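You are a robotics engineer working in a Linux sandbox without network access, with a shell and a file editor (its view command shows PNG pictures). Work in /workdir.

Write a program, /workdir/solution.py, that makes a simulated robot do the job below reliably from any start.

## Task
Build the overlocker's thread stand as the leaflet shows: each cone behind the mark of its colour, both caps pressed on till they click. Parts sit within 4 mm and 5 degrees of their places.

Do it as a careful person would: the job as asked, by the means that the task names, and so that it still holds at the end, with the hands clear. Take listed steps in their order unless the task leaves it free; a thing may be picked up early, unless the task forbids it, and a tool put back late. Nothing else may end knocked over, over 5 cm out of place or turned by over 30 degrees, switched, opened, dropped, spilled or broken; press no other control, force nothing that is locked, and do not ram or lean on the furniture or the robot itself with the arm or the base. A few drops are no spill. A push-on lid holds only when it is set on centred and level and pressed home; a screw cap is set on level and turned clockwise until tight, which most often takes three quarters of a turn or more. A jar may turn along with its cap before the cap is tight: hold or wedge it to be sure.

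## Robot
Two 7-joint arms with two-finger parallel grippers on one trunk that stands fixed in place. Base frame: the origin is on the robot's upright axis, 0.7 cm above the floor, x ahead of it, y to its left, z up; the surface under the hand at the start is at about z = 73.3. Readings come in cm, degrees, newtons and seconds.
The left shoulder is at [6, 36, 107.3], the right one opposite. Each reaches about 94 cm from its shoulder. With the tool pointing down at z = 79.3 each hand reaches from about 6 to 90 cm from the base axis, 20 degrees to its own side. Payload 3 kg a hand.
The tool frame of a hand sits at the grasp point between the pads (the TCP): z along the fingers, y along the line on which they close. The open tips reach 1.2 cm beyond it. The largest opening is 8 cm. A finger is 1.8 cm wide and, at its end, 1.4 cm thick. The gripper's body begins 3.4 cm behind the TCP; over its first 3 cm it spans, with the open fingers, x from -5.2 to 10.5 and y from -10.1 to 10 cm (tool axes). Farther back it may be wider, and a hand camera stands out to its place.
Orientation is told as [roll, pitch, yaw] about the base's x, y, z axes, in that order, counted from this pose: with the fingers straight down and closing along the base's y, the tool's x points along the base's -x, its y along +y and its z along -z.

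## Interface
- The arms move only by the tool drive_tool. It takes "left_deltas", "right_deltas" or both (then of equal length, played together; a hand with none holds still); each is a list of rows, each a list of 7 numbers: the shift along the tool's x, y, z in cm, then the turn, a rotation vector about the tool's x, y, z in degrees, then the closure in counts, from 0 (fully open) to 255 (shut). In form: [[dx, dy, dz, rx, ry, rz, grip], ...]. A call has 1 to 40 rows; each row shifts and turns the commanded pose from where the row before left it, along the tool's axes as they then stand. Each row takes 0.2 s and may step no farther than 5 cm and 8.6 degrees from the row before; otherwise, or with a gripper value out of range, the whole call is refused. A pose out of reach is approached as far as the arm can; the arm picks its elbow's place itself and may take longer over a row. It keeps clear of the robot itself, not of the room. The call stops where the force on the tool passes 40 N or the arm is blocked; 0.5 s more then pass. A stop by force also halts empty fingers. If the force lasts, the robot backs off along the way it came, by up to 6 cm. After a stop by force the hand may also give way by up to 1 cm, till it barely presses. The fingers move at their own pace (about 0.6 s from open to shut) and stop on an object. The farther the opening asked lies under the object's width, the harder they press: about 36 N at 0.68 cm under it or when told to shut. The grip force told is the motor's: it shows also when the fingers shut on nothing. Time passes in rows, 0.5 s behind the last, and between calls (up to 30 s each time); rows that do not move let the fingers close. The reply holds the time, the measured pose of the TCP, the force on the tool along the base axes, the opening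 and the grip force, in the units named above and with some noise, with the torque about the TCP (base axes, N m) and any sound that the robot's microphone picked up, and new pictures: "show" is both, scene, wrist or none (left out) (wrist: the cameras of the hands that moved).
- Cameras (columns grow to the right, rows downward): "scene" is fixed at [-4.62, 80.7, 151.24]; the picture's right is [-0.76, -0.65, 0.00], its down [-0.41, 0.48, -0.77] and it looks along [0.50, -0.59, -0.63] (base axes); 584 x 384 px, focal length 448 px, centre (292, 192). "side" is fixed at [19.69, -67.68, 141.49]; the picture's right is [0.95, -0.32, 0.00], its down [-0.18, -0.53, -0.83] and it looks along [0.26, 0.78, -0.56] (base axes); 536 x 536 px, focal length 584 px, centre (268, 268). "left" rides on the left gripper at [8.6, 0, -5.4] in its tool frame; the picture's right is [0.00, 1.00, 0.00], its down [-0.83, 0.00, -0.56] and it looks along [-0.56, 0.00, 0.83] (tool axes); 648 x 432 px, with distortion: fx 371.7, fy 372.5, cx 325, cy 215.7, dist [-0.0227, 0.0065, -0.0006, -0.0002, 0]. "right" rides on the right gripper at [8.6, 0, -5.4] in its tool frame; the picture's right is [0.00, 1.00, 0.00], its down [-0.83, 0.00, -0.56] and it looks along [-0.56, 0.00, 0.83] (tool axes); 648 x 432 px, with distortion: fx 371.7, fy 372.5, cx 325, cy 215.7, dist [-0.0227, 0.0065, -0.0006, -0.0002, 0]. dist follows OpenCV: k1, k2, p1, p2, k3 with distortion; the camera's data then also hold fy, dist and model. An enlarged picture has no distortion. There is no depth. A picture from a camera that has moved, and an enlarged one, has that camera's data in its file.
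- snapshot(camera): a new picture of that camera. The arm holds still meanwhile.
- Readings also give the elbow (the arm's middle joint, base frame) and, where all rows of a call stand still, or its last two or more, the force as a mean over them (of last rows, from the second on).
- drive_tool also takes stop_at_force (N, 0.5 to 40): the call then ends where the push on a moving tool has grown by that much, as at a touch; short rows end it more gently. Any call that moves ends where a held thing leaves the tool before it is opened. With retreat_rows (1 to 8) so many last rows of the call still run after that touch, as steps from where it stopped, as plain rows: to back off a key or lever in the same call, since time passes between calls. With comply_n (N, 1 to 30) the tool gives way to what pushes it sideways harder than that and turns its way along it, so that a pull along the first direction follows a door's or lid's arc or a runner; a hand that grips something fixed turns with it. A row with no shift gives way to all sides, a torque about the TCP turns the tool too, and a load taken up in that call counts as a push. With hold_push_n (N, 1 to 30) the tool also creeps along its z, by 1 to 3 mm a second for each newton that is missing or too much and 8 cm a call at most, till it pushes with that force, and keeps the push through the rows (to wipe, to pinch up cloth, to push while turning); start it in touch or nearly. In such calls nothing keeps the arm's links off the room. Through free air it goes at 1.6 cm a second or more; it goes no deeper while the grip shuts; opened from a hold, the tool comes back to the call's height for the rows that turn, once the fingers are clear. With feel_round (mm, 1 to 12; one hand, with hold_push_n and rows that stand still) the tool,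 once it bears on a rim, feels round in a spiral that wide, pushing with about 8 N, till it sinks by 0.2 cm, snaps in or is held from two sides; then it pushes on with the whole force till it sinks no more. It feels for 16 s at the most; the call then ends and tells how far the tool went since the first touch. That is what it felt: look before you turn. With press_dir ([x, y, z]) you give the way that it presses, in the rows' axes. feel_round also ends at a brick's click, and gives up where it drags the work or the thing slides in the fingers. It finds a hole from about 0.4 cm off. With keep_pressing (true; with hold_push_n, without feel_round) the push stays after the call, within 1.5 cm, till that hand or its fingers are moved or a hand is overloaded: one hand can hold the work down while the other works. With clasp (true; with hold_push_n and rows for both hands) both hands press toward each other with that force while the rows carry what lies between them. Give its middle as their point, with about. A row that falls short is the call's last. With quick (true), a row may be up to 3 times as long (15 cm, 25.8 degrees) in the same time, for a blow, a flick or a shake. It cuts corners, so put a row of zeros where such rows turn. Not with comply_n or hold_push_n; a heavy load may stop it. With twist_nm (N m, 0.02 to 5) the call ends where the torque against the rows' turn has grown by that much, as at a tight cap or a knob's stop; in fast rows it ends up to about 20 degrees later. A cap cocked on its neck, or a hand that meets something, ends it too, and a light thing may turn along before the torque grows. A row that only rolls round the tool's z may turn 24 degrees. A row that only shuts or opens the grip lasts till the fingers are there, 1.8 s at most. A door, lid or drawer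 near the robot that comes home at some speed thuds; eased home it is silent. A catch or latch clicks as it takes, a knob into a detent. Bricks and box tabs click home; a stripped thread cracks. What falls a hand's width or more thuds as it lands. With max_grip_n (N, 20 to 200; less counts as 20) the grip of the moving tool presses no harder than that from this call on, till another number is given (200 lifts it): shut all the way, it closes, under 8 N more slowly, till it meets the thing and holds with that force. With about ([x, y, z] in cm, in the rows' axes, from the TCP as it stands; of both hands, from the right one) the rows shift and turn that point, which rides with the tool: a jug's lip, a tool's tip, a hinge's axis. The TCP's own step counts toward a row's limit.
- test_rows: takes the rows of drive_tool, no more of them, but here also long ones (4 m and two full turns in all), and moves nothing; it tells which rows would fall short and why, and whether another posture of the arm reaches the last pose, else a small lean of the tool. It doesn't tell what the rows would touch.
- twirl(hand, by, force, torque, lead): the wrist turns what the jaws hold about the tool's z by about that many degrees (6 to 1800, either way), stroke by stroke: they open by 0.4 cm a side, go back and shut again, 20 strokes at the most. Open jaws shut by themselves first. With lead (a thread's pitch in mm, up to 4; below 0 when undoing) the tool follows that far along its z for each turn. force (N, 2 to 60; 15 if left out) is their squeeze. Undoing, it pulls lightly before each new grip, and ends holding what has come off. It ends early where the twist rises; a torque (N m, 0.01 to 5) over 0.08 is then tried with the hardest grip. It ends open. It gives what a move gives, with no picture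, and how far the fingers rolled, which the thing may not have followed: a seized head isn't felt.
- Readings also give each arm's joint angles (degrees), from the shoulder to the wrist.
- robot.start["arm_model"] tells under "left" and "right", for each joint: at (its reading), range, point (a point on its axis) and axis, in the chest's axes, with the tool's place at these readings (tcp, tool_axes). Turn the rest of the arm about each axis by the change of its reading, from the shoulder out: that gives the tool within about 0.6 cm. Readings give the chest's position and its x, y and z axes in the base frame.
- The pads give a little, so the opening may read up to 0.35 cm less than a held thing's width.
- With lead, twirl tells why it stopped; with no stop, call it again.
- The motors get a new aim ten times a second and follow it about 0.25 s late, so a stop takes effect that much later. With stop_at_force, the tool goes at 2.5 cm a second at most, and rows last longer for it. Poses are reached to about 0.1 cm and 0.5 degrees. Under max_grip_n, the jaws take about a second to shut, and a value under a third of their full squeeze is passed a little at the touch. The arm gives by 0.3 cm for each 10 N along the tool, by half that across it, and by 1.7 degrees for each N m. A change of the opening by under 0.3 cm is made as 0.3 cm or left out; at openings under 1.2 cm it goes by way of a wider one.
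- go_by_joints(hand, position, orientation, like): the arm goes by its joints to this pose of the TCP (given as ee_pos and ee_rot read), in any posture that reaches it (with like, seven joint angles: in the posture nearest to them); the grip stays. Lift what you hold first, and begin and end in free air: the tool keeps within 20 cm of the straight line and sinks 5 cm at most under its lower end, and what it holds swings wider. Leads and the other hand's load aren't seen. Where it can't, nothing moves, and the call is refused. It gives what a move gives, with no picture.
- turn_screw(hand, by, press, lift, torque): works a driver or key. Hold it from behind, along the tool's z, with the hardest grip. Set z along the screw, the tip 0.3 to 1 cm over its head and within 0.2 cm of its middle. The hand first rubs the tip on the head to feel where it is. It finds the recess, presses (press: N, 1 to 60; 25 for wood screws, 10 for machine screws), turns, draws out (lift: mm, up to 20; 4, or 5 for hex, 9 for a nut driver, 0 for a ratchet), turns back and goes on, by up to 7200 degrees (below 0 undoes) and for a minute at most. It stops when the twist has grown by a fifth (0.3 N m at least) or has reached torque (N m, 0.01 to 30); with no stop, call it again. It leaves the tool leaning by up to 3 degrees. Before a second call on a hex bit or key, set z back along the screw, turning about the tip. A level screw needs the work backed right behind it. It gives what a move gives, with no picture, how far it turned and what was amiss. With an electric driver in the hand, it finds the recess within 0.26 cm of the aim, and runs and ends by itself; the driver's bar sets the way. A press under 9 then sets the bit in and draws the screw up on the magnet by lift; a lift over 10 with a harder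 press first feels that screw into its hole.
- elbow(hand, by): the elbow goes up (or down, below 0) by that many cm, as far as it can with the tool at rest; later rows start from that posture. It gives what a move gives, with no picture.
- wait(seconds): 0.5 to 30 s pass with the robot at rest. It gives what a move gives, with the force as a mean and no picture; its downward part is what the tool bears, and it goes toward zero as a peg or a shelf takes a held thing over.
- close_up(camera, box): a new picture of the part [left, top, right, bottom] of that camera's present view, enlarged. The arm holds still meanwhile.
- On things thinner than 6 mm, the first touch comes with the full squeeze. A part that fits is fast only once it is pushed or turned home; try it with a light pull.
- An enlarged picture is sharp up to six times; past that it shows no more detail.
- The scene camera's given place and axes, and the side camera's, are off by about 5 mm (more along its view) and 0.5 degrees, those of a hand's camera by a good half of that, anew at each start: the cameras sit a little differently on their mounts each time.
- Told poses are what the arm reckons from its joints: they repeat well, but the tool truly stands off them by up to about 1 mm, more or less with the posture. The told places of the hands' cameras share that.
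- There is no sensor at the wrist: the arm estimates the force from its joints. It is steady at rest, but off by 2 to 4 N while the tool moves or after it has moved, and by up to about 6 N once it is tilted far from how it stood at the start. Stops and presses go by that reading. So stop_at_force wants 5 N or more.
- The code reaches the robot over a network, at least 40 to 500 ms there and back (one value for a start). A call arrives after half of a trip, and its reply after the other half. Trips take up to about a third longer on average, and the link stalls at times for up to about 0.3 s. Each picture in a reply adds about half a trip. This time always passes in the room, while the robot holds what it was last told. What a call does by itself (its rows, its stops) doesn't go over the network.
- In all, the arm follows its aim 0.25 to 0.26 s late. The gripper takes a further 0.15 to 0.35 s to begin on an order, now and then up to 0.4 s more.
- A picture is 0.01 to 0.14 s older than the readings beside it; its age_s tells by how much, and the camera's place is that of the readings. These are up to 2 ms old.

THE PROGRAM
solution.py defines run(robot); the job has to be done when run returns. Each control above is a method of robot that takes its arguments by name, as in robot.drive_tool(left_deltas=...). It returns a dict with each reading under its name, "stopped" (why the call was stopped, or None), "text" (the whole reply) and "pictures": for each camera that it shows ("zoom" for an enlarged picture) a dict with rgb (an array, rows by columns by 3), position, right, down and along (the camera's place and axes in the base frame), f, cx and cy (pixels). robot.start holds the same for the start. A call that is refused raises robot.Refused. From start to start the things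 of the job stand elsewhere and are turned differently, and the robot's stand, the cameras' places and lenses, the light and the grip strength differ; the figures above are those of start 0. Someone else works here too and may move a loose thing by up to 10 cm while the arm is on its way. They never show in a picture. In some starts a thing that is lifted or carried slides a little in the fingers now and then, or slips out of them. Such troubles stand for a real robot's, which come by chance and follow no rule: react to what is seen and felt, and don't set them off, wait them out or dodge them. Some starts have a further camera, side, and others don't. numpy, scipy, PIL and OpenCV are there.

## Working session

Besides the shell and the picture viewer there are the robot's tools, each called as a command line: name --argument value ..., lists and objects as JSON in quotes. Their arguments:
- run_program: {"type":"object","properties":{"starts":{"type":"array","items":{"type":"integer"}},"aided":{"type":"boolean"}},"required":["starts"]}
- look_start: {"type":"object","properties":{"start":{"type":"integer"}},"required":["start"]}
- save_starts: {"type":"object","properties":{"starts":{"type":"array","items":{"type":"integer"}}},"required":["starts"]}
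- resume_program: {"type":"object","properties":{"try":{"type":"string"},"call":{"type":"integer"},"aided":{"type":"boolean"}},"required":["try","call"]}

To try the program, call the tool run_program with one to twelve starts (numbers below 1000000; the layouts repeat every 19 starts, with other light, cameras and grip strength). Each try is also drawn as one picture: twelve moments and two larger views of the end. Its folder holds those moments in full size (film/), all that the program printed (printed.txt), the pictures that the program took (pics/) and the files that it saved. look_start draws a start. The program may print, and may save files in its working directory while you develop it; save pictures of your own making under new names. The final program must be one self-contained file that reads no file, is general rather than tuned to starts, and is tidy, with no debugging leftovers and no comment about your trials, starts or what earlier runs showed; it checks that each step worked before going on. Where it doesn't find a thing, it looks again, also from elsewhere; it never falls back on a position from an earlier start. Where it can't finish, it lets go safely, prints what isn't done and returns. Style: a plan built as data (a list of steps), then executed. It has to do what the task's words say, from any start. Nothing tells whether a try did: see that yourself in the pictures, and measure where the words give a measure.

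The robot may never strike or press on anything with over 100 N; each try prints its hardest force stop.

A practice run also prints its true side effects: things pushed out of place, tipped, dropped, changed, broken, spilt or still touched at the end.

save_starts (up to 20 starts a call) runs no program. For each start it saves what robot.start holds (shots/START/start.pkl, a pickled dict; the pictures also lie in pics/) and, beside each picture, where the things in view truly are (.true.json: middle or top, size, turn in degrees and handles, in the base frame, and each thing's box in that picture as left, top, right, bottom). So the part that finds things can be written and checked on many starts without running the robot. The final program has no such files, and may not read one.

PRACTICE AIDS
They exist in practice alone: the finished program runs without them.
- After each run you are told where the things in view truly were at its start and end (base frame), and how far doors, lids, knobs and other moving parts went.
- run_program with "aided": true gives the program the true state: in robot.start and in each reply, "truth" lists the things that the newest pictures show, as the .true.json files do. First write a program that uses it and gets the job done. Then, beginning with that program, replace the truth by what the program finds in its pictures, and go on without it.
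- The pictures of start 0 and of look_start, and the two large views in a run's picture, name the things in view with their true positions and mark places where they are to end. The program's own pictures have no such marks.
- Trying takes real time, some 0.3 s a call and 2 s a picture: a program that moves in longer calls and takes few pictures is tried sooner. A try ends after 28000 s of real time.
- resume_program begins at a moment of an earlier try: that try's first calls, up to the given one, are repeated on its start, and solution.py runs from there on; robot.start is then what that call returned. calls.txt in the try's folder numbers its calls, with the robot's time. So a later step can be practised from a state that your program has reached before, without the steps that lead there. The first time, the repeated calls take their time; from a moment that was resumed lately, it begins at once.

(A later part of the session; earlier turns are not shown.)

```bash
cd /workdir && cat src/6_room.py src/7_job.py
```

```text
# ---------------------------------------------------------------- the room

ROUND_PARTS = [(DISH, "black"), (ADAPTER, "white"), (CAP, "orange")] + [(CONE, colour) for colour in MARK_COLOURS]
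RAIL_SIZE, RAIL_REST_HEIGHT = (2.0, 37.0, 1.0), 1.2


def column(radius, bottom, top, centre=(0, 0)):
    """Points on the side and the top of an upright cylinder."""
    levels = [(radius, z) for z in np.linspace(bottom, top, int((top - bottom) / 0.8) + 2)]
    levels += [(r, top) for r in np.arange(radius - 0.8, 0, -0.8)]
    return np.concatenate([ring(r, z, int(9 * r) + 3, centre) for r, z in levels])


def slab(low, high, step=0.8):
    """Points on the top and round the foot of a box."""
    xs, ys = (np.linspace(a, b, int((b - a) / step) + 2) for a, b in zip(low[:2], high[:2]))
    return np.r_[grid(xs, ys, [high[2]]), grid(xs[[0, -1]], ys, [low[2]])]


def box_skin(size):
    return slab(np.multiply(size, [-0.5, -0.5, 0]), np.multiply(size, [0.5, 0.5, 1]))


SKINS = {kind: column(kind.radius, 0, kind.height) for kind in (DISH, ADAPTER, MAST, CAP)}
SKINS[CONE] = np.r_[column(2.7, 0, 4), column(2.5, 4, 7), column(2.3, 7, 9.7), column(1.1, 9.7, 10.5)]
SKINS[RAIL] = box_skin(RAIL_SIZE)
STAND_SKIN = np.concatenate([slab((-5.6, -18.8, -PLATE_THICKNESS), (3.6, 18.8, 0))]
                            + [column(0.4, 0, PIN_HEIGHT, (0, y)) for y in PIN_Y]
                            + [column(1.2, 0, SOCKET_HEIGHT, (0, y)) for y in SOCKET_Y])
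LEAFLET_SKIN = grid([0], span(LEAFLET_SIZE[0] / 2 + 0.5, 1.2), np.linspace(0, LEAFLET_SIZE[1], 25)) \
    @ turn([0, LEAFLET_LEAN, 0]).T
LEAFLET_PROP = np.concatenate([grid(np.arange(0.47 * z, 23 - 0.37 * z, 1.5), (-19, 19), [z]) for z in range(0, 27, 2)])


def box_distance(points, boxes):
    """The least distance between the points and the boxes; below 0 if a point lies in one."""
    near = points[np.all((points > boxes[:, 0].min(0) - 4) & (points < boxes[:, 1].max(0) + 4), 1)]
    if not len(near):
        return 4.0
    gaps = np.maximum(boxes[:, :1] - near, near - boxes[:, 1:])
    return min(4.0, float((norm(np.maximum(gaps, 0), axis=2) + np.minimum(gaps.max(2), 0)).min()))


class Room:
    """What is known about the things on the table."""

    def __init__(self, stand, marks):
        self.stand, self.marks = stand, marks
        self.leaflet = self.block = None
        self.edges = np.array([[-40.0, -75.0], [50.0, 75.0]])     # of the table, in the stand's frame
        self.clutter = np.zeros((0, 3))
        self.loose, self.mounted = [], {}

    @property
    def table_z(self):
        return self.stand.p[2] - PLATE_THICKNESS

    def on_table(self, place):
        local = self.stand.inverse()(place)[..., :2]
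        inside = np.all((local > self.edges[0]) & (local < self.edges[1]), -1)
        if self.leaflet is None:
            return inside
        behind = self.leaflet.inverse()(place)
        return inside & ((behind[..., 0] < 0) | (abs(behind[..., 1]) > LEAFLET_SIZE[0] / 2))

    def floor_at(self, place):
        """The height of what a thing rests on at that place; of the table for no place; None off it."""
        if place is None:
            return self.table_z
        x, y, _ = self.stand.inverse()(place)
        if -5.6 < x < 3.6 and abs(y) < 18.8:
            return self.stand.p[2]
        return self.table_z if self.on_table(place) else None

    def hide_leaflet(self, view):
        if self.leaflet is not None:
            view.hide(self.leaflet(LEAFLET_SKIN))

    def colour_map(self, views, colours, places):
        """How often each place is seen, and in which share of the pictures in one of these colours."""
        hits, seen = np.zeros(len(places)), np.zeros(len(places))
        for view in views:
            pixels = view.project(places)
            shown = view.shows(pixels)
            seen += shown
            hits += shown & view.lookup(np.any([view.mask(colour) for colour in colours], 0), pixels)
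        return seen, hits / np.maximum(seen, 1)

    def read_fixtures(self, views):
        """Finds the table's edges, the leaflet, the masts' block and things that aren't part of the job."""
        local = grid(np.arange(-40, 50), np.arange(-75, 75), [-PLATE_THICKNESS])
        _, green = self.colour_map(views, ["table"], self.stand(local))
        patches = cv2.morphologyEx((green > 0.4).reshape(90, 150).astype(np.uint8), cv2.MORPH_OPEN, np.ones((4, 4)))
        top = local[patches.ravel() > 0, :2]
        if len(top):
            self.edges = np.array([top.min(0) - 1, top.max(0)])
        self.leaflet = find_leaflet(views, self.stand, self.table_z) or self.leaflet
        block, score = find_bar(views, BLOCK, BLOCK_SIZE, "wood", [self.table_z], self.on_table)
        self.block = block if score > 0.3 else None
        self.loose = [] if self.block is None else [
            Part(MAST, "steel", self.block * Pose([0, y, BLOCK_FLOOR])) for y in BLOCK_HOLES_Y]

    def read_clutter(self, views):
        places = self.stand(grid(*(np.arange(a, b) for a, b in self.edges.T), [0]))
        _, share = self.colour_map(views, ["red", "blue", "yellow"], places)
        known = np.concatenate([self.stand(STAND_SKIN)] + [[part.centre] for part in self.loose])
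        strange = [place for place in places[(share > 0.7) & self.on_table(places)]
                   if norm((known - place)[:, :2], axis=1).min() > 8]
        self.clutter = np.reshape(strange, (-1, 3)) + 3.5 * UP

    def read_rail(self, views):
        floors = [self.table_z, self.table_z + RAIL_REST_HEIGHT]
        pose, score = find_bar(views, RAIL.shape, RAIL_SIZE, "cream", floors, self.on_table)
        self.loose = [part for part in self.loose if part.kind is not RAIL]
        if score > 0.4:
            self.loose.append(Part(RAIL, "cream", pose, score))

    def read_round_parts(self, view, wanted=None):
        """Brings the list of loose parts up to date. The wanted kind may lie any way up."""
        self.hide_leaflet(view)
        for kind, colour in ROUND_PARTS:
            for part in find_round(view, kind, colour, self.floor_at, kind is wanted):
                if any(norm((part.centre - other.centre)[:2]) < 2.5 for other in self.mounted.values()):
                    continue
                same = [other for other in self.loose if (other.kind, other.colour) == (kind, colour)
                        and norm(other.centre - part.centre) < 1.7 * kind.radius]
                if all(part.score > other.score or norm(other.centre - part.centre) > 1 and part.score > 0.8
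                       for other in same):
                    self.loose = [other for other in self.loose if other not in same] + [part]

    def points(self, without=None):
        """Points on everything that the arms have to keep clear of."""
        clouds = [self.stand(STAND_SKIN), self.clutter]
        clouds += [part.pose(SKINS[part.kind]) for part in self.loose + list(self.mounted.values())
                   if part is not without]
        if self.leaflet is not None:
            clouds += [self.leaflet(LEAFLET_SKIN), self.leaflet(LEAFLET_PROP)]
        if self.block is not None:
            clouds.append(self.block(box_skin(BLOCK_SIZE)))
        return np.concatenate(clouds)

    def clearance(self, arm, poses, joints, opening, points, held=None):
        """The least distance from the arm, and from what it holds, to the room at these poses."""
        boxes, least = hand_boxes(opening), 4.0
        centres, radii = arm.linkage.balls(joints)
        to_stand = self.stand.inverse()
        for pose, balls in zip(poses, centres):
            body = pose(BODY_CORNERS)
            high = points[points[:, 2] > (balls[:, 2] - radii).min() - 4]
            least = min(least, box_distance(pose.inverse()(points), boxes),
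                        (norm(high[:, None] - balls, axis=2) - radii).min(initial=9) - 0.5,
                        body[:, 2].min() - self.table_z, (balls[:, 2] - radii).min() - self.table_z - 0.5,
                        self.edges[1, 0] - max(to_stand(body)[:, 0].max(), (to_stand(balls)[:, 0] + radii).max()))
            if held:
                skin = SKINS[held.kind]
                least = min(least, box_distance((pose * held.pose).inverse()(points),
                                                np.array([[skin.min(0), skin.max(0)]])))
            if least < 0:
                break
        return least


# ---------------------------------------------------------------- the plan

@dataclass(frozen=True)
class Step:
    """One part to be set on. Places are in the stand's frame."""
    name: str
    kind: Kind
    colour: str
    y: float
    seat: float         # the height of its foot when it is home
    entry: float        # the height of its foot when it meets its pin or socket
    finish: str         # "slide": let it slide home, "set": lower it till it rests, "click": press it home


def make_plan(marks):
    sides = list(zip(("left", "right"), SOCKET_Y))
    return ([Step(f"dish on pin {n}", DISH, "black", y, 0.0, PIN_HEIGHT, "slide") for n, y in enumerate(PIN_Y, 1)]
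            + [Step(f"adapter on pin {n}", ADAPTER, "white", y, 0.3, PIN_HEIGHT, "slide")
               for n, y in enumerate(PIN_Y, 1)]
            + [Step(f"{colour} cone", CONE, colour, y, 0.3, PIN_HEIGHT, "set") for colour, y in zip(marks, PIN_Y)]
            + [Step(f"{side} mast", MAST, "steel", y, 0.0, SOCKET_HEIGHT, "set") for side, y in sides]
            + [Step("guide rail", RAIL, "cream", 0.0, MAST_SHOULDER, MAST_LENGTH, "set")]
            + [Step(f"{side} cap", CAP, "orange", y, MAST_SHOULDER + RAIL.height, MAST_LENGTH, "click")
               for side, y in sides])


# ---------------------------------------------------------------- doing it

HOVER = 6.0
PITCHES = (0, 12, -12, 24, -24, 34)


@dataclass(eq=False)
class Grasp:
    arm: Arm
    part: Part
    tool: Pose
    opening: float
    cost: float


class Builder:
    def __init__(self, robot):
        self.link = Link(robot)
        self.arms = [Arm(self.link, side) for side in ("left", "right")]
        self.room = None

    # ------------------------------------------------------------ getting about

    def travel(self, arm, goal):
        """Goes up, across and down to the goal, as low as is safely clear."""
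        for other in self.arms:
            if other is not arm and goal is not arm.parking and norm(other.pose.p - other.parking.p) > 3:
                self.travel(other, other.parking)
        start, step = arm.pose, 3.0 if arm.held else 4.5
        if self.room is None:
            across = arm.linkage.sweep(start, goal, step)
        else:
            points, routes = self.room.points(), []
            for z in self.room.table_z + np.arange(4 if arm.held else 16, 50, 3.0):
                ends = [pose.shifted(UP * max(z - pose.p[2], 0)) for pose in (start, goal)]
                across = ends[:1] + arm.linkage.sweep(*ends, step)
                joints, _ = arm.linkage.solve(across)
                gap = self.room.clearance(arm, across, joints, arm.width, points, arm.held)
                routes.append((gap, across))
                if gap > 2.2:
                    break
            across = max(routes, key=lambda route: route[0])[1]
        poses = across[:1] + across + across[-1:] + [goal, goal]
        arm.move([(pose, step + 0.3) for pose in poses])

    def cheapest(self, arm, poses, costs, rises, opening, points, least_gap=0.25):
        """The pose of least cost among those from which the arm can rise so far, clear of the room."""
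        stacks = [[pose.shifted(UP * rise) for rise in rises] for pose in poses]
        joints, strain = arm.linkage.solve([pose for stack in stacks for pose in stack])
        joints, costs = joints.reshape(len(poses), -1, 7), costs + strain.reshape(len(poses), -1).max(1)
        best, best_cost = None, np.inf
        for i in np.argsort(costs):
            if costs[i] >= best_cost:
                break
            gap = self.room.clearance(arm, stacks[i], joints[i], opening, points)
            cost = costs[i] + 2 * max(least_gap + 1.2 - gap, 0) ** 2
            if gap > least_gap and cost < best_cost:
                best, best_cost = poses[i], cost
        return best, best_cost

    def look_at(self, arms, point, distance, pitch, yaw):
        """A picture of the point from about that distance and direction, or None if no arm gets there."""
        changes = grid((0, 6, -6), span(30, 10), span(40, 20))
        poses = []
        for farther, steeper, turned in changes:
            R = tool_axes(0, pitch + steeper, yaw + turned)
            poses.append(Pose(point - R @ CAMERA([0, -0.1 * distance, distance + farther]), R))
        costs = abs(changes) @ [0.1, 0.06, 0.03]
        options = [(*self.cheapest(arm, poses, costs, [0], FULL_OPENING, self.room.points(), 2.5), arm) for arm in arms]
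        pose, _, arm = min(options, key=lambda option: option[1])
        if pose is None:
            return None
        self.travel(arm, pose)
        return arm.look()

    # ------------------------------------------------------------ looking round

    def find_the_stand(self):
        chest_z = self.arms[0].linkage.shoulder[2]
        for x, y in ((58, 15), (55, -5), (60, 35), (45, 15), (55, -25), (45, -10)):
            arm = self.arms[0 if y > 0 else 1]
            self.travel(arm, Pose([x, y, chest_z + 9], tool_axes(0, 20, 0)))
            view = arm.look()
            stand, marks = find_stand(view, view.pose.p[2] - 50)
            if stand is not None:
                return Room(stand, marks)
        raise Trouble("the stand is nowhere to be seen")

    def overview(self, arm):
        """Pictures of this arm's half of the table, from high up."""
        stand = self.room.stand
        for x, y in ((-10, 8), (12, 8), (16, 40), (-10, 40)):
            view = self.look_at([arm], stand([x, arm.sign * y, 0]), 50, 25, stand.heading)
            if view is not None:
                yield view

    def calibrate_camera(self, arm, views):
        """Corrects the camera's mount and colours; returns all its pictures so corrected."""
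        stand = self.room.stand
        sights = [(28, -5, -10), (28, 25, -30), (28, 5, 55), (28, 5, -100), (34, 15, 20), (34, 15, -60), (24, 10, 0)]
        for n, (distance, pitch, yaw) in enumerate(sights, 1):
            view = self.look_at([arm], stand([-2, 0, 0]), distance, pitch, stand.heading + arm.sign * yaw)
            views = views + [view] * (view is not None)
            pose, mount = calibrate(stand, views) if n >= 4 else (None, None)
            if pose is not None:
                arm.stand, arm.mount = pose, mount
                arm.tint = np.median([view.balance() for view in views], 0)
                for view in views:
                    view.pose = view.told * mount
                    view.balance(arm.tint)
                return views
        raise Trouble(f"the {arm.side} camera doesn't get a clear sight of the stand")

    def survey(self):
        room = self.room = self.find_the_stand()
        left, right = self.arms
        left_views, right_views = list(self.overview(left)), list(self.overview(right))
        room.read_fixtures(left_views + right_views)
        views = self.calibrate_camera(right, right_views) + self.calibrate_camera(left, left_views)
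        room.stand = level((left.stand.p + right.stand.p) / 2, (left.stand.heading + right.stand.heading) / 2)
        room.read_fixtures(views)
        for view in views:
            room.read_round_parts(view)
        room.read_rail(views)
        room.read_clutter(views)

    def candidates(self, step):
        return [part for part in self.room.loose if (part.kind, part.colour) == (step.kind, step.colour)]

    def look_for(self, step):
        """Looks over the whole table till a part for this step shows."""
        views = []
        for view in itertools.chain(*(self.overview(arm) for arm in self.arms)):
            views.append(view)
            self.room.read_round_parts(view, step.kind)
            if step.kind is RAIL:
                self.room.read_rail(views)
            if self.candidates(step):
                return
        raise Trouble(f"no {step.kind.name} is to be seen")

    # ------------------------------------------------------------ choosing a grasp

    def seat_poses(self, arm, step, grip):
        """The tool's poses that hold a part, gripped like this, upright on its seat, and their costs."""
        headings = (0, 180) if step.kind is RAIL else range(0, 360, 15)
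        poses = [arm.stand * level([0, step.y, step.seat], heading) * grip.inverse() for heading in headings]
        askew = np.array([wrapped(lean_and_yaw(pose.R)[1] - arm.stand.heading) for pose in poses])
        return poses, (askew / 60) ** 2 * (step.kind is not RAIL)

    @staticmethod
    def release_rise(step, grip):
        """How far over its seat a part is let go, so that the palm stays clear of the pins."""
        if step.finish != "slide":
            return 0.0
        palm = grip.inverse()(grid((-2.2, 2.2), [0], [-3.4]))[:, 2].min()
        return max(0.0, PIN_HEIGHT + 0.45 - palm - step.seat)

    def choose_seat_pose(self, arm, step, grip, without=None):
        poses, costs = self.seat_poses(arm, step, grip)
        rises = np.linspace(self.release_rise(step, grip), step.entry - step.seat + 3, 3)
        return self.cheapest(arm, poses, costs, rises, step.kind.width + 1.0, self.room.points(without), 0.1)

    def grasp_poses(self, part, pitch):
        """The ways to take the part with the tool pitched like this, and their costs."""
        kind = part.kind
        if kind is RAIL:
            ways = [(part.pose([0, y, 0]), part.pose.heading + yaw, abs(y) / 2)
                    for y in span(6, 0.75) for yaw in (90, -90)]
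        else:
            ways = [(part.pose(UP * kind.hold_at) - UP * kind.hold_at, yaw, 0.0) for yaw in range(0, 360, 10)]
        height = kind.hold_at + 0.1 * (pitch != 0)
        return ([Pose(foot + UP * height, tool_axes(0, pitch, yaw)) for foot, yaw, _ in ways],
                np.array([cost for _, _, cost in ways]))

    def choose_grasp(self, step):
        """The easiest way to take a part for this step such that the same arm can set it on."""
        best = None
        for pitch, arm in itertools.product(PITCHES, self.arms):
            seat_cost = None
            for part in self.candidates(step):
                cost = abs(pitch) / 15 + 4 * max(0.7 - part.score, 0) \
                    - self.room.stand.inverse()(part.centre)[1] / 10
                if best and cost + (seat_cost or 0) >= best.cost:
                    continue
                poses, costs = self.grasp_poses(part, pitch)
                twists = np.array([arm.linkage.polar(pose)[3] for pose in poses])
                opening = min(2 * part.kind.radius + 1.5, FULL_OPENING)
                tool, grasp_cost = self.cheapest(arm, poses, costs + (twists / 150) ** 2, (0, 2, 4, HOVER, 12),
                                                 opening, self.room.points(part))
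                if tool is None:
                    continue
                if seat_cost is None:
                    _, seat_cost = self.choose_seat_pose(arm, step, tool.inverse() * part.pose, part)
                cost += grasp_cost + seat_cost
                if cost < (best.cost if best else np.inf):
                    best = Grasp(arm, part, tool, opening, cost)
        return best

    # ------------------------------------------------------------ taking a part

    def measure_resting(self, view, part, within):
        """The pose of a loose part from near by, or None if it isn't where it was."""
        kind = part.kind
        if kind is RAIL:
            frame = Pose([*view.tool.p[:2], part.pose.p[2]], part.pose.R)
            changes = grid(span(within, 0.08), span(within, 0.08), [0], [0], [0], span(1, 0.5))
            pose, _ = search(kind.shape, [view], part.pose, frame, changes, 0.08)
            pose, support = refine(kind.shape, [view], pose, frame, (0.5, 0.5, 0.1, 0, 0, 1))
        else:
            pose, support = fit_resting([view], kind, part.pose, within)
            if kind is not MAST and colour_share(view, kind, part.colour, pose)[0] < 0.25:
                support = 0.0
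        return pose if support > 0.45 else None

    def take(self, grasp):
        arm, part, room = grasp.arm, grasp.part, self.room
        arm.opening = FULL_OPENING
        self.travel(arm, grasp.tool.shifted(UP * HOVER))
        view = arm.look()
        pose = self.measure_resting(view, part, 0.7)
        if pose is None:
            room.loose.remove(part)
            room.read_round_parts(view, part.kind)
            raise Trouble(f"the {part.kind.name} isn't where it was")
        tool = grasp.tool.shifted((pose * part.pose.inverse())(grasp.tool.p) - grasp.tool.p)
        if part.kind is RAIL:
            tool = pose * part.pose.inverse() * grasp.tool
        part.pose = pose
        arm.opening = grasp.opening
        near = tool.shifted(UP * (part.kind.height - part.kind.hold_at + 1.8))
        arm.settle(near, 0.1, 2.0)
        if arm.drive([(tool, 0.5)], stop_at_force=10)["stopped"] and arm.pose.p[2] > tool.p[2] + 0.2:
            raise Trouble(f"the hand met something on its way down to the {part.kind.name}")
        arm.settle(tool, 0.1)
        arm.set_opening(0)
        if abs(arm.width - part.kind.width + 0.1) > 0.45:
            arm.set_opening(grasp.opening)
            raise Trouble(f"the fingers didn't close on the {part.kind.name}")
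        grip = arm.pose.inverse() * part.pose
        if part.kind is not RAIL:
            grip.p[1] = 0.0
        arm.held = Part(part.kind, part.colour, grip)
        room.loose.remove(part)
        lifted = arm.pose.shifted(UP * 3.5)
        arm.move([(lifted, 0.7), (lifted.shifted(UP * 2), 2.0)])

    # ------------------------------------------------------------ setting a part on

    def measure_grip(self, arm, views):
        """Finds how the held part sits in the fingers."""
        held, tool = arm.held, arm.pose
        shape = held.kind.shape
        freedom = (0.2, 0.03, 0.2, 0.3, 2.0, 0.3)
        best = refine(shape, views, tool * held.pose, tool, freedom, (6, 4, 3, 2, 2))
        for shift, tilt in ((0.4, 4), (1.2, 20)):
            if best[1] > 0.7:
                break
            changes = grid(span(shift, shift / 7), [0], span(shift, shift / 7), [0], span(tilt, tilt / 8), [0])
            pose, _ = search(shape, views, tool * held.pose, tool, changes, shift / 6)
            best = max(best, refine(shape, views, pose, tool, freedom, (8, 6, 4, 3, 2, 2)), key=lambda fit: fit[1])
        if best[1] > 0.35:
            held.pose = tool.inverse() * best[0]
        return best[1]

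    def measure_stand(self, arm, views):
        """The stand's pose as this arm sees it from where it is."""
        frame = Pose([*arm.pose.p[:2], arm.stand.p[2]])
        for view in views:
            for part in self.room.mounted.values():
                view.hide(part.pose(SKINS[part.kind]))
            if arm.held:
                view.hide((arm.pose * arm.held.pose)(SKINS[arm.held.kind]))
        pose, support = refine(STAND, views, arm.stand, frame, (0.1, 0.1, 0.03, 0, 0, 0.05), (5, 4, 3, 2))
        return pose if support > 0.5 and norm(pose.p - arm.stand.p) < 0.35 else arm.stand

    def aim(self, arm, step):
        """Looks at the held part and at its seat; returns the tool's pose with the part home, and the seat."""
        kind, views = step.kind, [arm.look()]
        part = arm.pose * arm.held.pose
        if kind in (MAST, CAP):
            views.append(arm.look_closer(views[0], part(grid((-1.5, 1.5), (-1.5, 1.5), (-2, 2.5)))))
        self.measure_grip(arm, views)
        seat = self.measure_stand(arm, views) * Pose([0, step.y, step.seat])
        part = arm.pose * arm.held.pose
        axes = swing(part.axis, UP) @ part.R
        if kind is RAIL:
            axes = seat.R @ turn([0, 0, 180 * round(wrapped(part.heading - seat.heading) / 180)])
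        return Pose(seat.p, axes) * arm.held.pose.inverse(), seat

    def set_on(self, arm, step):
        depth = step.entry - step.seat
        home, _ = self.choose_seat_pose(arm, step, arm.held.pose)
        if home is None:
            raise Trouble(f"the {arm.side} arm doesn't get the {step.kind.name} to its seat")
        self.travel(arm, home.shifted(UP * (depth + 2.5)))
        home, _ = self.aim(arm, step)
        for aside in np.r_[np.zeros((2, 3)), ring(0.12, 0, 6)]:
            arm.settle(home.shifted(UP * (depth + 0.7)), 0.1)
            home, seat = self.aim(arm, step)
            aimed = home.shifted(aside)
            arm.settle(aimed.shifted(UP * (depth + 0.35)), 0.03)
            end = aimed.shifted(UP * (self.release_rise(step, arm.held.pose) or -0.3))
            legs = [(aimed.shifted(UP * (depth - 0.5)), 0.12), (end.shifted(UP * 0.7), 0.5), (end, 0.12)]
            reply = arm.drive(legs, stop_at_force=9)
            if not reply["stopped"] or arm.pose.p[2] - home.p[2] < 0.6 * depth:
                break
            arm.move([(arm.pose.shifted(UP * 0.8), 0.5)])
        else:
            raise Trouble(f"the {step.kind.name} doesn't go on")
        if step.finish == "click":
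            arm.drive([(arm.pose, 1.0)] * 10, hold_push_n=28)
        part = Part(step.kind, step.colour, Pose(seat.p, (arm.pose * arm.held.pose).R))
        arm.held = None
        arm.set_opening(arm.width + 1.2)
        self.room.mounted[step] = part
        arm.move([(arm.pose.shifted(UP * 5), 1.5)])
        arm.set_opening(FULL_OPENING)
        self.check_seated(arm, step, part)

    def check_seated(self, arm, step, part):
        view = arm.look()
        frame = Pose(part.centre)
        pose, _ = search(part.kind.shape, [view], part.pose, frame, grid([0], [0], np.arange(-0.5, 5, 0.1), [0], [0], [0]), 0.1)
        return refine(part.kind.shape, [view], pose, frame, (0.05, 0.05, 0.3, 1, 1, 0.1))

    def carry_out(self, step):
        for _ in range(3):
            try:
                if not self.candidates(step):
                    self.look_for(step)
                grasp = self.choose_grasp(step)
                if grasp is None:
                    raise Trouble(f"no hand gets at the {step.kind.name}")
                self.take(grasp)
                self.set_on(grasp.arm, step)
                return True
            except Trouble as trouble:
                print(f"{step.name}: {trouble}")
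                if any(arm.held for arm in self.arms):
                    raise
        return False


def run(robot):
    builder = Builder(robot)
    builder.survey()
    for step in make_plan(builder.room.marks):
        builder.carry_out(step)
```

```bash
cd /workdir && ls runs runs/005_start0 | head -30; grep '@' runs/005_start0/log.txt | cut -c1-220 | head -230
```

```text
runs:
002_start0
003_start0
004_start1
004_start2
004_start26
004_start3
004_start4
004_start5
004_start6
004_start7
004_start8
005_start0

runs/005_start0:
calls.txt
d039_rest.jpg
d049_grip.jpg
d052_grip.jpg
d063_rest.jpg
d070_grip.jpg
d073_grip.jpg
d083_rest.jpg
d093_grip.jpg
d095_grip.jpg
d106_rest.jpg
d112_grip.jpg
d114_grip.jpg
d120_grip.jpg
d126_grip.jpg
@ stand [52.28 20.22 74.68] 9.787016241700702 ['yellow', 'green', 'red', 'blue'] edges [-26. -60.  37.  61.] clutter 78 L-R [-0.07 -0.01 -0.07] leaflet [13.1  0.5 -1.4]
@   mast steel 1.0 at [ 64.11 -12.49  82.99] tilt 0.0 err [ 0.11 -0.09 -0.01] truetilt 0
@   mast steel 1.0 at [63.   -6.19 82.99] tilt 0.0 err [ 0.1  -0.09 -0.01] truetilt 0
@   dish black 0.68 at [37.73 -4.66 73.88] tilt 0.0 err [ 0.13  0.14 -0.02] truetilt 0
@   cap orange 1.0 at [34.87 31.92 74.28] tilt 0.0 err [-4.23 -5.38 -0.02] truetilt 0
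@   cap orange 1.0 at [39.21 37.36 74.28] tilt 0.0 err [ 0.11  0.06 -0.02] truetilt 0
@   dish black 0.62 at [ 60.22 -23.75  73.88] tilt 0.0 err [ 0.12  0.05 -0.02] truetilt 0
@   adapter white 0.8 at [ 37.66 -16.75  74.88] tilt 0.0 err [ 0.16  0.05 -0.02] truetilt 0
@   adapter white 0.88 at [33.16 10.36 74.88] tilt 0.0 err [ 0.16 -0.04 -0.02] truetilt 0
@   dish black 0.86 at [62.62  1.77 73.88] tilt 0.0 err [ 0.12 -0.03 -0.02] truetilt 0
@   adapter white 0.93 at [32.73 18.71 74.88] tilt 0.0 err [ 0.13 -0.09 -0.02] truetilt 0
@   adapter white 0.87 at [ 51.61 -13.55  74.88] tilt 0.0 err [-0.09 -0.05 -0.02] truetilt 0
@   cone green 1.0 at [31.49 41.24 78.53] tilt 0.0 err [ 0.09 -0.06  0.03] truetilt 0
@   cone red 0.95 at [37.88 54.94 78.53] tilt 0.0 err [0.08 0.04 0.03] truetilt 0
@   cone blue 0.97 at [50.77 47.39 78.53] tilt 0.0 err [-0.03 -0.01  0.03] truetilt 0
@   cone yellow 0.98 at [48.02 58.9  78.53] tilt 0.0 err [ 0.02 -0.    0.03] truetilt 0
@   dish black 0.95 at [41.88 23.58 73.88] tilt 0.0 err [-0.02 -0.02 -0.02] truetilt 0
@   rail cream 0.84 at [58.22 41.54 74.98] tilt 0.0 err [ 0.02 -0.06 -0.02] truetilt 0
@ === dish on pin 1 cpu 8
@ take left dish [41.88 23.58 73.88] lean,yaw [ 0. 12.  0.] 0.0 cost 0.6
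@ resting dish v39 sup 0.95 True at [41.86 23.59 73.88] tilt 0.0 err [-0.04 -0.01 -0.02] truetilt 0 moved [-0.01  0.01  0.  ]
@ grip dish v49 sup 0.91 foot [-0.39  0.    1.54] axis [12.38 -0.18] at [50.43 31.4  86.33] tilt 0.8 err [ 0.03  0.   -0.07] truetilt 0
@ stand sup 0.98 [-0.01 -0.    0.02] -0.0
@ grip dish v52 sup 0.91 foot [-0.37  0.01  1.57] axis [12.28 -0.17] at [50.23 31.41 84.54] tilt 0.2 err [ 0.03  0.01 -0.06] truetilt 1
@ stand sup 0.99 [-0.03 -0.    0.  ] 0.02
@ seated dish v60 sup 0.83 local [ 0.03 -0.01 -0.07] at [50.35 31.45 75.17] tilt 0.0 err [ 0.05 -0.05 -0.13] truetilt 0
@ result dish on pin 1 True
@ === dish on pin 2 cpu 9
@ take right dish [37.73 -4.66 73.88] lean,yaw [-7.71  9.19  0.  ] 40.0 cost 3.6
@ resting dish v63 sup 0.96 True at [37.63 -4.83 73.88] tilt 0.0 err [ 0.03 -0.03 -0.02] truetilt 0 moved [-0.1  -0.17  0.  ]
@ grip dish v70 sup 0.87 foot [-0.36 -0.02  1.57] axis [12.34  0.05] at [51.59 23.99 86.27] tilt 0.5 err [ 0.09 -0.01 -0.03] truetilt 0
@ stand sup 0.97 [-0.05  0.01 -0.01] 0.01
@ grip dish v73 sup 0.91 foot [-0.37 -0.01  1.61] axis [12.39  0.06] at [51.63 24.   84.54] tilt 0.1 err [ 0.03 -0.1  -0.06] truetilt 1
@ stand sup 0.94 [-0.04 -0.   -0.01] 0.01
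@ seated dish v81 sup 0.88 local [ 0.03  0.02 -0.1 ] at [51.7  23.99 75.22] tilt 0.2 err [ 0.1  -0.01 -0.08] truetilt 0
@ result dish on pin 2 True
@ === dish on pin 3 cpu 11
@ take right dish [ 60.22 -23.75  73.88] lean,yaw [-6.   10.39  0.  ] 29.999999999999996 cost 5.8
@ resting dish v83 sup 0.98 True at [ 60.15 -23.84  73.88] tilt 0.0 err [ 0.05 -0.04 -0.02] truetilt 0 moved [-0.07 -0.09  0.  ]
@ grip dish v93 sup 0.89 foot [-0.45 -0.01  1.54] axis [12.44  0.04] at [53.14 16.42 86.45] tilt 0.6 err [ 0.04  0.02 -0.05] truetilt 0
@ stand sup 1.00 [-0.04 -0.01 -0.02] 0.0
@ grip dish v95 sup 0.91 foot [-0.43  0.01  1.56] axis [12.39  0.01] at [52.94 16.45 84.57] tilt 0.3 err [ 0.04 -0.05 -0.03] truetilt 1
@ stand sup 1.00 [-0.04  0.   -0.03] 0.01
@ seated dish v103 sup 0.89 local [-0.    0.03 -0.12] at [52.96 16.51 75.2 ] tilt 0.2 err [ 0.06  0.01 -0.1 ] truetilt 0
@ result dish on pin 3 True
@ === dish on pin 4 cpu 13
@ take left dish [62.62  1.77 73.88] lean,yaw [ -6.   -10.39   0.  ] -30.00000000000003 cost 5.9
@ resting dish v106 sup 0.75 True at [62.45  1.81 73.88] tilt 0.0 err [-0.05  0.01 -0.02] truetilt 0 moved [-0.17  0.05  0.  ]
@ grip dish v112 sup 0.63 foot [0.01 0.02 1.67] axis [-10.18  -0.04] at [54.53  9.01 86.18] tilt 1.6 err [ 0.23  0.01 -0.12] truetilt 0
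@ stand sup 0.99 [-0.02 -0.    0.02] -0.01
@ grip dish v114 sup 0.59 foot [-0.02  0.02  1.68] axis [-10.24   0.  ] at [54.18  8.99 84.58] tilt 0.2 err [ 0.28 -0.01 -0.12] truetilt 2
@ stand sup 1.00 [-0.01 -0.01  0.01] -0.01
@ grip dish v120 sup 0.63 foot [-0.02  0.01  1.75] axis [-10.17   0.02] at [54.2   9.01 84.54] tilt 0.2 err [ 0.3   0.01 -0.16] truetilt 2
@ stand sup 0.99 [-0.   -0.01  0.  ] -0.01
@ grip dish v126 sup 0.62 foot [-0.01 -0.01  1.72] axis [-9.93  0.05] at [54.18  8.98 84.51] tilt 0.4 err [ 0.28 -0.02 -0.09] truetilt 1
@ stand sup 1.00 [-0.03 -0.02  0.02] 0.02
@ grip dish v135 sup 0.61 foot [-0.04  0.    1.69] axis [-7.69  0.08] at [54.18  8.95 84.62] tilt 2.2 err [ 0.28  0.05 -0.08] truetilt 0
@ stand sup 1.00 [-0.03 -0.01  0.02] -0.02
@ seated dish v143 sup 0.87 local [ 0.05 -0.   -0.02] at [54.23  8.99 75.22] tilt 0.2 err [ 0.03 -0.01 -0.08] truetilt 0
@ result dish on pin 4 True
@ === adapter on pin 1 cpu 16
@ take left adapter [32.73 18.71 74.88] lean,yaw [ 6.   10.39  0.  ] -30.00000000000003 cost 1.1
@ resting adapter v145 sup 0.58 True at [32.62 18.74 74.88] tilt 0.0 err [ 0.02 -0.06 -0.02] truetilt 0 moved [-0.11  0.03  0.  ]
@ grip adapter v152 sup 0.88 foot [-0.49  0.02  2.81] axis [11.94  0.11] at [50.25 31.44 87.4 ] tilt 0.2 err [-0.05 -0.06  0.1 ] truetilt 0
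@ stand sup 0.98 [-0.01  0.01  0.02] -0.02
@ grip adapter v154 sup 0.93 foot [-0.47  0.01  2.79] axis [11.84  0.14] at [50.33 31.49 85.53] tilt 0.2 err [-0.07 -0.01  0.03] truetilt 0
@ stand sup 0.97 [-0.02 -0.    0.02] -0.01
@ seated adapter v162 sup 0.64 local [-0.1  -0.03  0.52] at [50.2  31.41 77.06] tilt 0.9 err [-0.2   0.01  0.36] truetilt 0
@ result adapter on pin 1 True
@ === adapter on pin 2 cpu 18
@ take right adapter [33.16 10.36 74.88] lean,yaw [0. 0. 0.] 59.99999999999999 cost 2.0
@ resting adapter v165 sup 0.01 False at [33.2  10.43 74.88] tilt 0.0 err [ 1.8  -5.57 -0.02] truetilt 0 moved [0.04 0.07 0.  ]
@ take right adapter [31.47 16.01 74.88] lean,yaw [11.82  2.08  0.  ] 100.0 cost 1.4
@ resting adapter v167 sup 0.71 True at [31.52 15.97 74.88] tilt 0.0 err [ 0.12 -0.03 -0.02] truetilt 0 moved [ 0.05 -0.03  0.  ]
@ grip adapter v177 sup 0.85 foot [ 0.63 -0.02  2.8 ] axis [-11.82   0.14] at [51.69 23.97 87.43] tilt 0.5 err [-0.01 -0.03  0.03] truetilt 0
@ stand sup 0.98 [-0.02 -0.02 -0.02] -0.01
@ grip adapter v180 sup 0.82 foot [ 0.65 -0.02  2.79] axis [-11.88   0.14] at [51.69 24.   85.6 ] tilt 0.3 err [-0.01 -0.   -0.  ] truetilt 0
@ stand sup 0.98 [-0.03 -0.01 -0.  ] -0.02
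@ seated adapter v188 sup 0.61 local [-0.06 -0.02  0.06] at [51.61 23.94 76.67] tilt 0.3 err [ 0.01 -0.06 -0.03] truetilt 0
@ result adapter on pin 2 True
@ === adapter on pin 3 cpu 19
@ take right adapter [ 51.61 -13.55  74.88] lean,yaw [-6.   10.39  0.  ] 29.999999999999996 cost 4.3
@ resting adapter v190 sup 0.58 True at [ 51.69 -13.55  74.88] tilt 0.0 err [-0.01 -0.05 -0.02] truetilt 0 moved [ 0.07 -0.01  0.  ]
@ grip adapter v199 sup 0.83 foot [-0.42 -0.02  2.77] axis [11.72 -0.37] at [52.84 16.52 87.5 ] tilt 0.1 err [-0.06 -0.08  0.1 ] truetilt 0
@ stand sup 1.00 [-0.03 -0.03 -0.02] 0.02
@ grip adapter v201 sup 0.91 foot [-0.43 -0.    2.77] axis [11.84 -0.4 ] at [52.89 16.45 85.61] tilt 0.3 err [-0.11 -0.05  0.11] truetilt 0
@ stand sup 1.00 [-0.03 -0.02 -0.03] 0.01
@ seated adapter v209 sup 0.59 local [-0.1  -0.01  0.45] at [52.84 16.45 77.06] tilt 0.9 err [-0.06 -0.05  0.36] truetilt 0
@ result adapter on pin 3 True
@ === adapter on pin 4 cpu 21
@ take right adapter [ 37.66 -16.75  74.88] lean,yaw [-6.   10.39  0.  ] 29.999999999999996 cost 4.4
@ resting adapter v211 sup 0.52 True at [ 37.54 -16.79  74.88] tilt 0.0 err [ 0.04  0.01 -0.02] truetilt 0 moved [-0.12 -0.04  0.  ]
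@ grip adapter v218 sup 0.86 foot [-0.51 -0.01  2.73] axis [12.18 -0.01] at [54.21  8.93 87.48] tilt 0.5 err [-0.09 -0.07  0.08] truetilt 0
@ stand sup 1.00 [-0.01 -0.02 -0.01] -0.0
@ grip adapter v220 sup 0.86 foot [-0.45 -0.02  2.72] axis [12.41  0.02] at [54.17  8.91 85.64] tilt 0.3 err [-0.13 -0.09  0.14] truetilt 0
@ stand sup 0.98 [-0.05 -0.04 -0.  ] 0.0
@ seated adapter v228 sup 0.66 local [-0.11  0.01  0.55] at [54.11  8.98 77.16] tilt 1.5 err [-0.09 -0.12  0.46] truetilt 0
@ result adapter on pin 4 True
@ === yellow cone cpu 21
@ take left cone [48.02 58.9  78.53] lean,yaw [0. 0. 0.] 40.0 cost -3.9
@ resting cone v231 sup 0.81 True at [48.01 58.83 78.53] tilt 0.0 err [ 0.01 -0.07  0.03] truetilt 0 moved [-0.01 -0.07  0.  ]
@ grip cone v239 sup 0.98 foot [-0.06  0.03  7.98] axis [-0.73  0.01] at [50.49 31.45 90.99] tilt 0.9 err [ 0.09 -0.05  0.09] truetilt 0
@ stand sup 0.99 [-0.01  0.02  0.01] -0.0
@ grip cone v241 sup 0.98 foot [-0.02  0.01  8.  ] axis [-0.94  0.03] at [50.33 31.49 89.24] tilt 0.1 err [ 0.03 -0.01  0.04] truetilt 1
@ stand sup 0.99 [-0.01  0.02  0.01] -0.0
@ seated cone v249 sup 0.87 local [-0.03 -0.08  0.08] at [50.28 31.35 80.28] tilt 0.3 err [ 0.08 -0.05 -0.02] truetilt 0
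@ result yellow cone True
@ === green cone cpu 22
@ take right cone [31.49 41.24 78.53] lean,yaw [11.28 -4.1   0.  ] 70.0 cost -1.2
@ resting cone v253 sup 0.72 True at [31.48 41.2  78.53] tilt 0.0 err [ 0.08 -0.1   0.03] truetilt 0 moved [-0.02 -0.04  0.  ]
@ grip cone v261 sup 0.97 foot [ 1.64 -0.    7.78] axis [-12.84  -0.04] at [51.82 24.18 91.05] tilt 0.8 err [0.12 0.08 0.15] truetilt 0
@ stand sup 1.00 [ 0.   -0.03  0.01] 0.01
@ grip cone v263 sup 0.97 foot [ 1.68 -0.03  7.79] axis [-13.42   0.04] at [51.66 23.89 89.29] tilt 0.4 err [ 0.16 -0.01  0.19] truetilt 1
@ stand sup 1.00 [ 0.01 -0.04  0.  ] 0.0
@ seated cone v271 sup 0.49 local [-0.18  0.01  0.15] at [51.58 23.94 80.41] tilt 1.0 err [ 0.08 -0.06  0.11] truetilt 0
@ result green cone True
@ === red cone cpu 23
@ take left cone [37.88 54.94 78.53] lean,yaw [0. 0. 0.] 29.999999999999996 cost -3.1
@ resting cone v274 sup 0.82 True at [37.84 54.9  78.53] tilt 0.0 err [0.04 0.   0.03] truetilt 0 moved [-0.05 -0.04  0.  ]
@ grip cone v285 sup 0.99 foot [-0.04 -0.05  7.92] axis [-0.49  0.24] at [52.86 16.4  91.2 ] tilt 0.3 err [ 0.06 -0.1   0.1 ] truetilt 0
@ stand sup 1.00 [-0.02 -0.01  0.01] -0.0
@ grip cone v289 sup 0.96 foot [-0.03 -0.    7.92] axis [-1.11  0.14] at [52.96 16.49 89.19] tilt 0.9 err [ 0.06 -0.11  0.09] truetilt 0
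@ stand sup 1.00 [-0.   -0.01  0.01] -0.0
@ seated cone v297 sup 0.85 local [-0.07  0.02  0.04] at [52.82 16.5  80.24] tilt 0.3 err [ 0.02 -0.1  -0.06] truetilt 0
@ result red cone True
@ === blue cone cpu 23
@ take left cone [50.77 47.39 78.53] lean,yaw [0. 0. 0.] 9.999999999999998 cost -2.3
@ resting cone v299 sup 0.81 True at [50.74 47.33 78.53] tilt 0.0 err [-0.06 -0.07  0.03] truetilt 0 moved [-0.02 -0.05  0.  ]
@ grip cone v305 sup 0.96 foot [-0.05  0.01  7.93] axis [-0.8   0.07] at [54.56  8.96 91.2 ] tilt 0.6 err [ 0.06 -0.04  0.1 ] truetilt 0
@ stand sup 1.00 [ 0.02 -0.    0.01] -0.0
@ grip cone v308 sup 0.93 foot [-0.01 -0.04  7.9 ] axis [-1.08  0.21] at [54.18  8.97 89.27] tilt 0.3 err [ 0.08 -0.03  0.07] truetilt 1
@ stand sup 1.00 [-0.02 -0.01  0.01] -0.01
@ seated cone v316 sup 0.81 local [0.   0.01 0.05] at [54.17  9.01 80.24] tilt 0.2 err [-0.03 -0.09 -0.06] truetilt 0
@ result blue cone True
@ === left mast cpu 24
@ take left mast [63.   -6.19 82.99] lean,yaw [0. 0. 0.] -40.00000000000002 cost 2.8
@ resting mast v318 sup 0.64 True at [62.88 -6.15 82.99] tilt 0.0 err [-0.02 -0.05 -0.01] truetilt 0 moved [-0.12  0.04  0.  ]
@ grip mast v325 sup 0.91 foot [-0.1   0.01 15.74] axis [0.41 0.02] at [49.22 37.18 90.27] tilt 0.3 err [ 0.02 -0.02 -0.03] truetilt 0
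@ stand sup 0.89 [ 0.   -0.04 -0.01] -0.04
@ grip mast v328 sup 0.90 foot [-0.08  0.   15.76] axis [ 0.35 -0.04] at [49.37 37.1  88.41] tilt 0.2 err [-0.03 -0.    0.01] truetilt 0
@ stand sup 0.91 [-0.02  0.01  0.04] 0.0
@ seated mast v337 sup 0.72 local [-0.05 -0.   -0.09] at [49.36 37.15 83.86] tilt 0.4 err [ 0.06 -0.05 -0.14] truetilt 0
@ result left mast True
@ === right mast cpu 25
@ take left mast [ 64.11 -12.49  82.99] lean,yaw [0. 0. 0.] -40.00000000000002 cost 3.4
@ resting mast v339 sup 0.76 True at [ 63.95 -12.45  82.99] tilt 0.0 err [-0.05 -0.05 -0.01] truetilt 0 moved [-0.16  0.04  0.  ]
@ grip mast v347 sup 0.93 foot [-0.04 -0.01 15.71] axis [0.29 0.  ] at [55.21  3.23 90.14] tilt 0.5 err [ 0.01 -0.07 -0.06] truetilt 0
@ stand sup 0.93 [ 0.01 -0.05  0.04] -0.02
@ grip mast v350 sup 0.93 foot [-0.02  0.02 15.73] axis [ 0.24 -0.03] at [55.13  3.27 88.46] tilt 0.1 err [ 0.03 -0.03 -0.04] truetilt 0
@ stand sup 0.95 [-0.01 -0.04  0.03] -0.02
@ seated mast v359 sup 0.74 local [ 0.04 -0.01 -0.08] at [55.2   3.27 83.87] tilt 0.1 err [ 0.   -0.03 -0.13] truetilt 0
@ result right mast True
@ === guide rail cpu 25
@ take left rail [58.22 41.54 74.98] lean,yaw [-11.82  -2.05   0.  ] 99.82884649472086 cost 1.6
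@ resting rail v361 sup 0.90 True at [58.21 41.53 74.99] tilt 0.0 err [ 0.01 -0.07 -0.01] truetilt 0 moved [-0.01 -0.01  0.01]
@ grip rail v368 sup 0.91 foot [ 3.97 -0.03  2.49] axis [12.72  0.03] at [52.31 20.14 96.28] tilt 0.9 err [ 0.01 -0.06 -0.02] truetilt 0
@ stand sup 0.00 [0. 0. 0.] 0.0
@ grip rail v371 sup 0.89 foot [ 3.98 -0.02  2.48] axis [12.64  0.03] at [52.27 20.15 94.4 ] tilt 0.2 err [-0.03 -0.05 -0.1 ] truetilt 1
@ stand sup 0.00 [0. 0. 0.] 0.0
@ seated rail v379 sup 0.88 local [ 0.06 -0.    0.03] at [52.32 20.22 91.67] tilt 0.5 err [ 0.02  0.02 -0.03] truetilt 0
@ result guide rail True
@ === left cap cpu 27
@ take left cap [39.21 37.36 74.28] lean,yaw [ 6.   10.39  0.  ] -30.00000000000003 cost 1.3
@ resting cap v381 sup 0.99 True at [39.16 37.28 74.28] tilt 0.0 err [ 0.06 -0.02 -0.02] truetilt 0 moved [-0.05 -0.09  0.  ]
@ grip cap v389 sup 1.00 foot [-0.24 -0.    1.41] axis [11.32 -0.08] at [49.25 37.17 96.88] tilt 0.6 err [-0.05 -0.03  0.08] truetilt 0
@ stand sup 0.98 [-0.01  0.    0.01] 0.02
@ grip cap v392 sup 0.99 foot [-0.23  0.03  1.4 ] axis [11.33 -0.09] at [49.33 37.12 94.96] tilt 0.2 err [-0.07 -0.08  0.16] truetilt 0
@ stand sup 0.98 [-0.01  0.02  0.01] 0.0
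@ seated cap v402 sup 0.95 local [-0.01 -0.    0.1 ] at [49.33 37.17 93.25] tilt 0.3 err [ 0.03 -0.03  0.05] truetilt 0
@ result left cap True
@ === right cap cpu 29
@ take right cap [34.87 31.92 74.28] lean,yaw [0. 0. 0.] 70.0 cost 1.0
@ resting cap v406 sup 0.99 True at [34.89 31.93 74.28] tilt 0.0 err [-14.41  -5.27 -18.92] truetilt 0 moved [0.02 0.01 0.  ]
@ grip cap v414 sup 0.88 foot [ 0.3  -0.01  1.23] axis [-0.43  0.12] at [54.88  3.31 96.96] tilt 0.3 err [  5.58 -33.89   3.76] truetilt 0
@ stand sup 0.98 [-0.01 -0.05 -0.01] -0.0
@ grip cap v417 sup 0.84 foot [0.29 0.   1.18] axis [-0.42  0.09] at [55.26  3.25 95.07] tilt 0.2 err [  5.96 -33.95   1.87] truetilt 0
@ stand sup 0.99 [-0.01 -0.01 -0.01] -0.01
@ grip cap v427 sup 0.83 foot [ 0.32 -0.01  1.2 ] axis [-0.66  0.07] at [55.23  3.18 94.98] tilt 0.2 err [  5.93 -34.02   1.78] truetilt 0
@ stand sup 0.98 [-0.02 -0.03 -0.01] -0.01
@ grip cap v435 sup 0.84 foot [ 0.31 -0.03  1.21] axis [-0.6  0.1] at [55.2   3.23 95.04] tilt 0.2 err [  5.9  -33.97   1.84] truetilt 0
@ stand sup 0.97 [-0.02 -0.03 -0.01] -0.01
@ grip cap v443 sup 0.84 foot [ 0.29 -0.02  1.16] axis [-0.85  0.06] at [55.32  3.28 95.11] tilt 0.3 err [  6.02 -33.92   1.91] truetilt 0
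@ stand sup 0.98 [-0.02 -0.03 -0.  ] -0.01
@ grip cap v451 sup 0.86 foot [0.3  0.01 1.23] axis [-0.73  0.01] at [55.19  3.28 94.93] tilt 0.2 err [  5.89 -33.92   1.73] truetilt 0
@ stand sup 0.98 [-0.03 -0.03 -0.01] -0.01
@ grip cap v461 sup 0.84 foot [ 0.27 -0.    1.2 ] axis [-0.7  -0.03] at [55.28  3.17 94.99] tilt 0.1 err [  5.98 -34.03   1.79] truetilt 0
@ stand sup 0.98 [-0.02 -0.04 -0.01] -0.01
@ seated cap v471 sup 0.94 local [-0.07  0.01  0.09] at [55.18  3.27 93.3 ] tilt 0.2 err [  5.88 -33.93   0.1 ] truetilt 0
@ result right cap True
```

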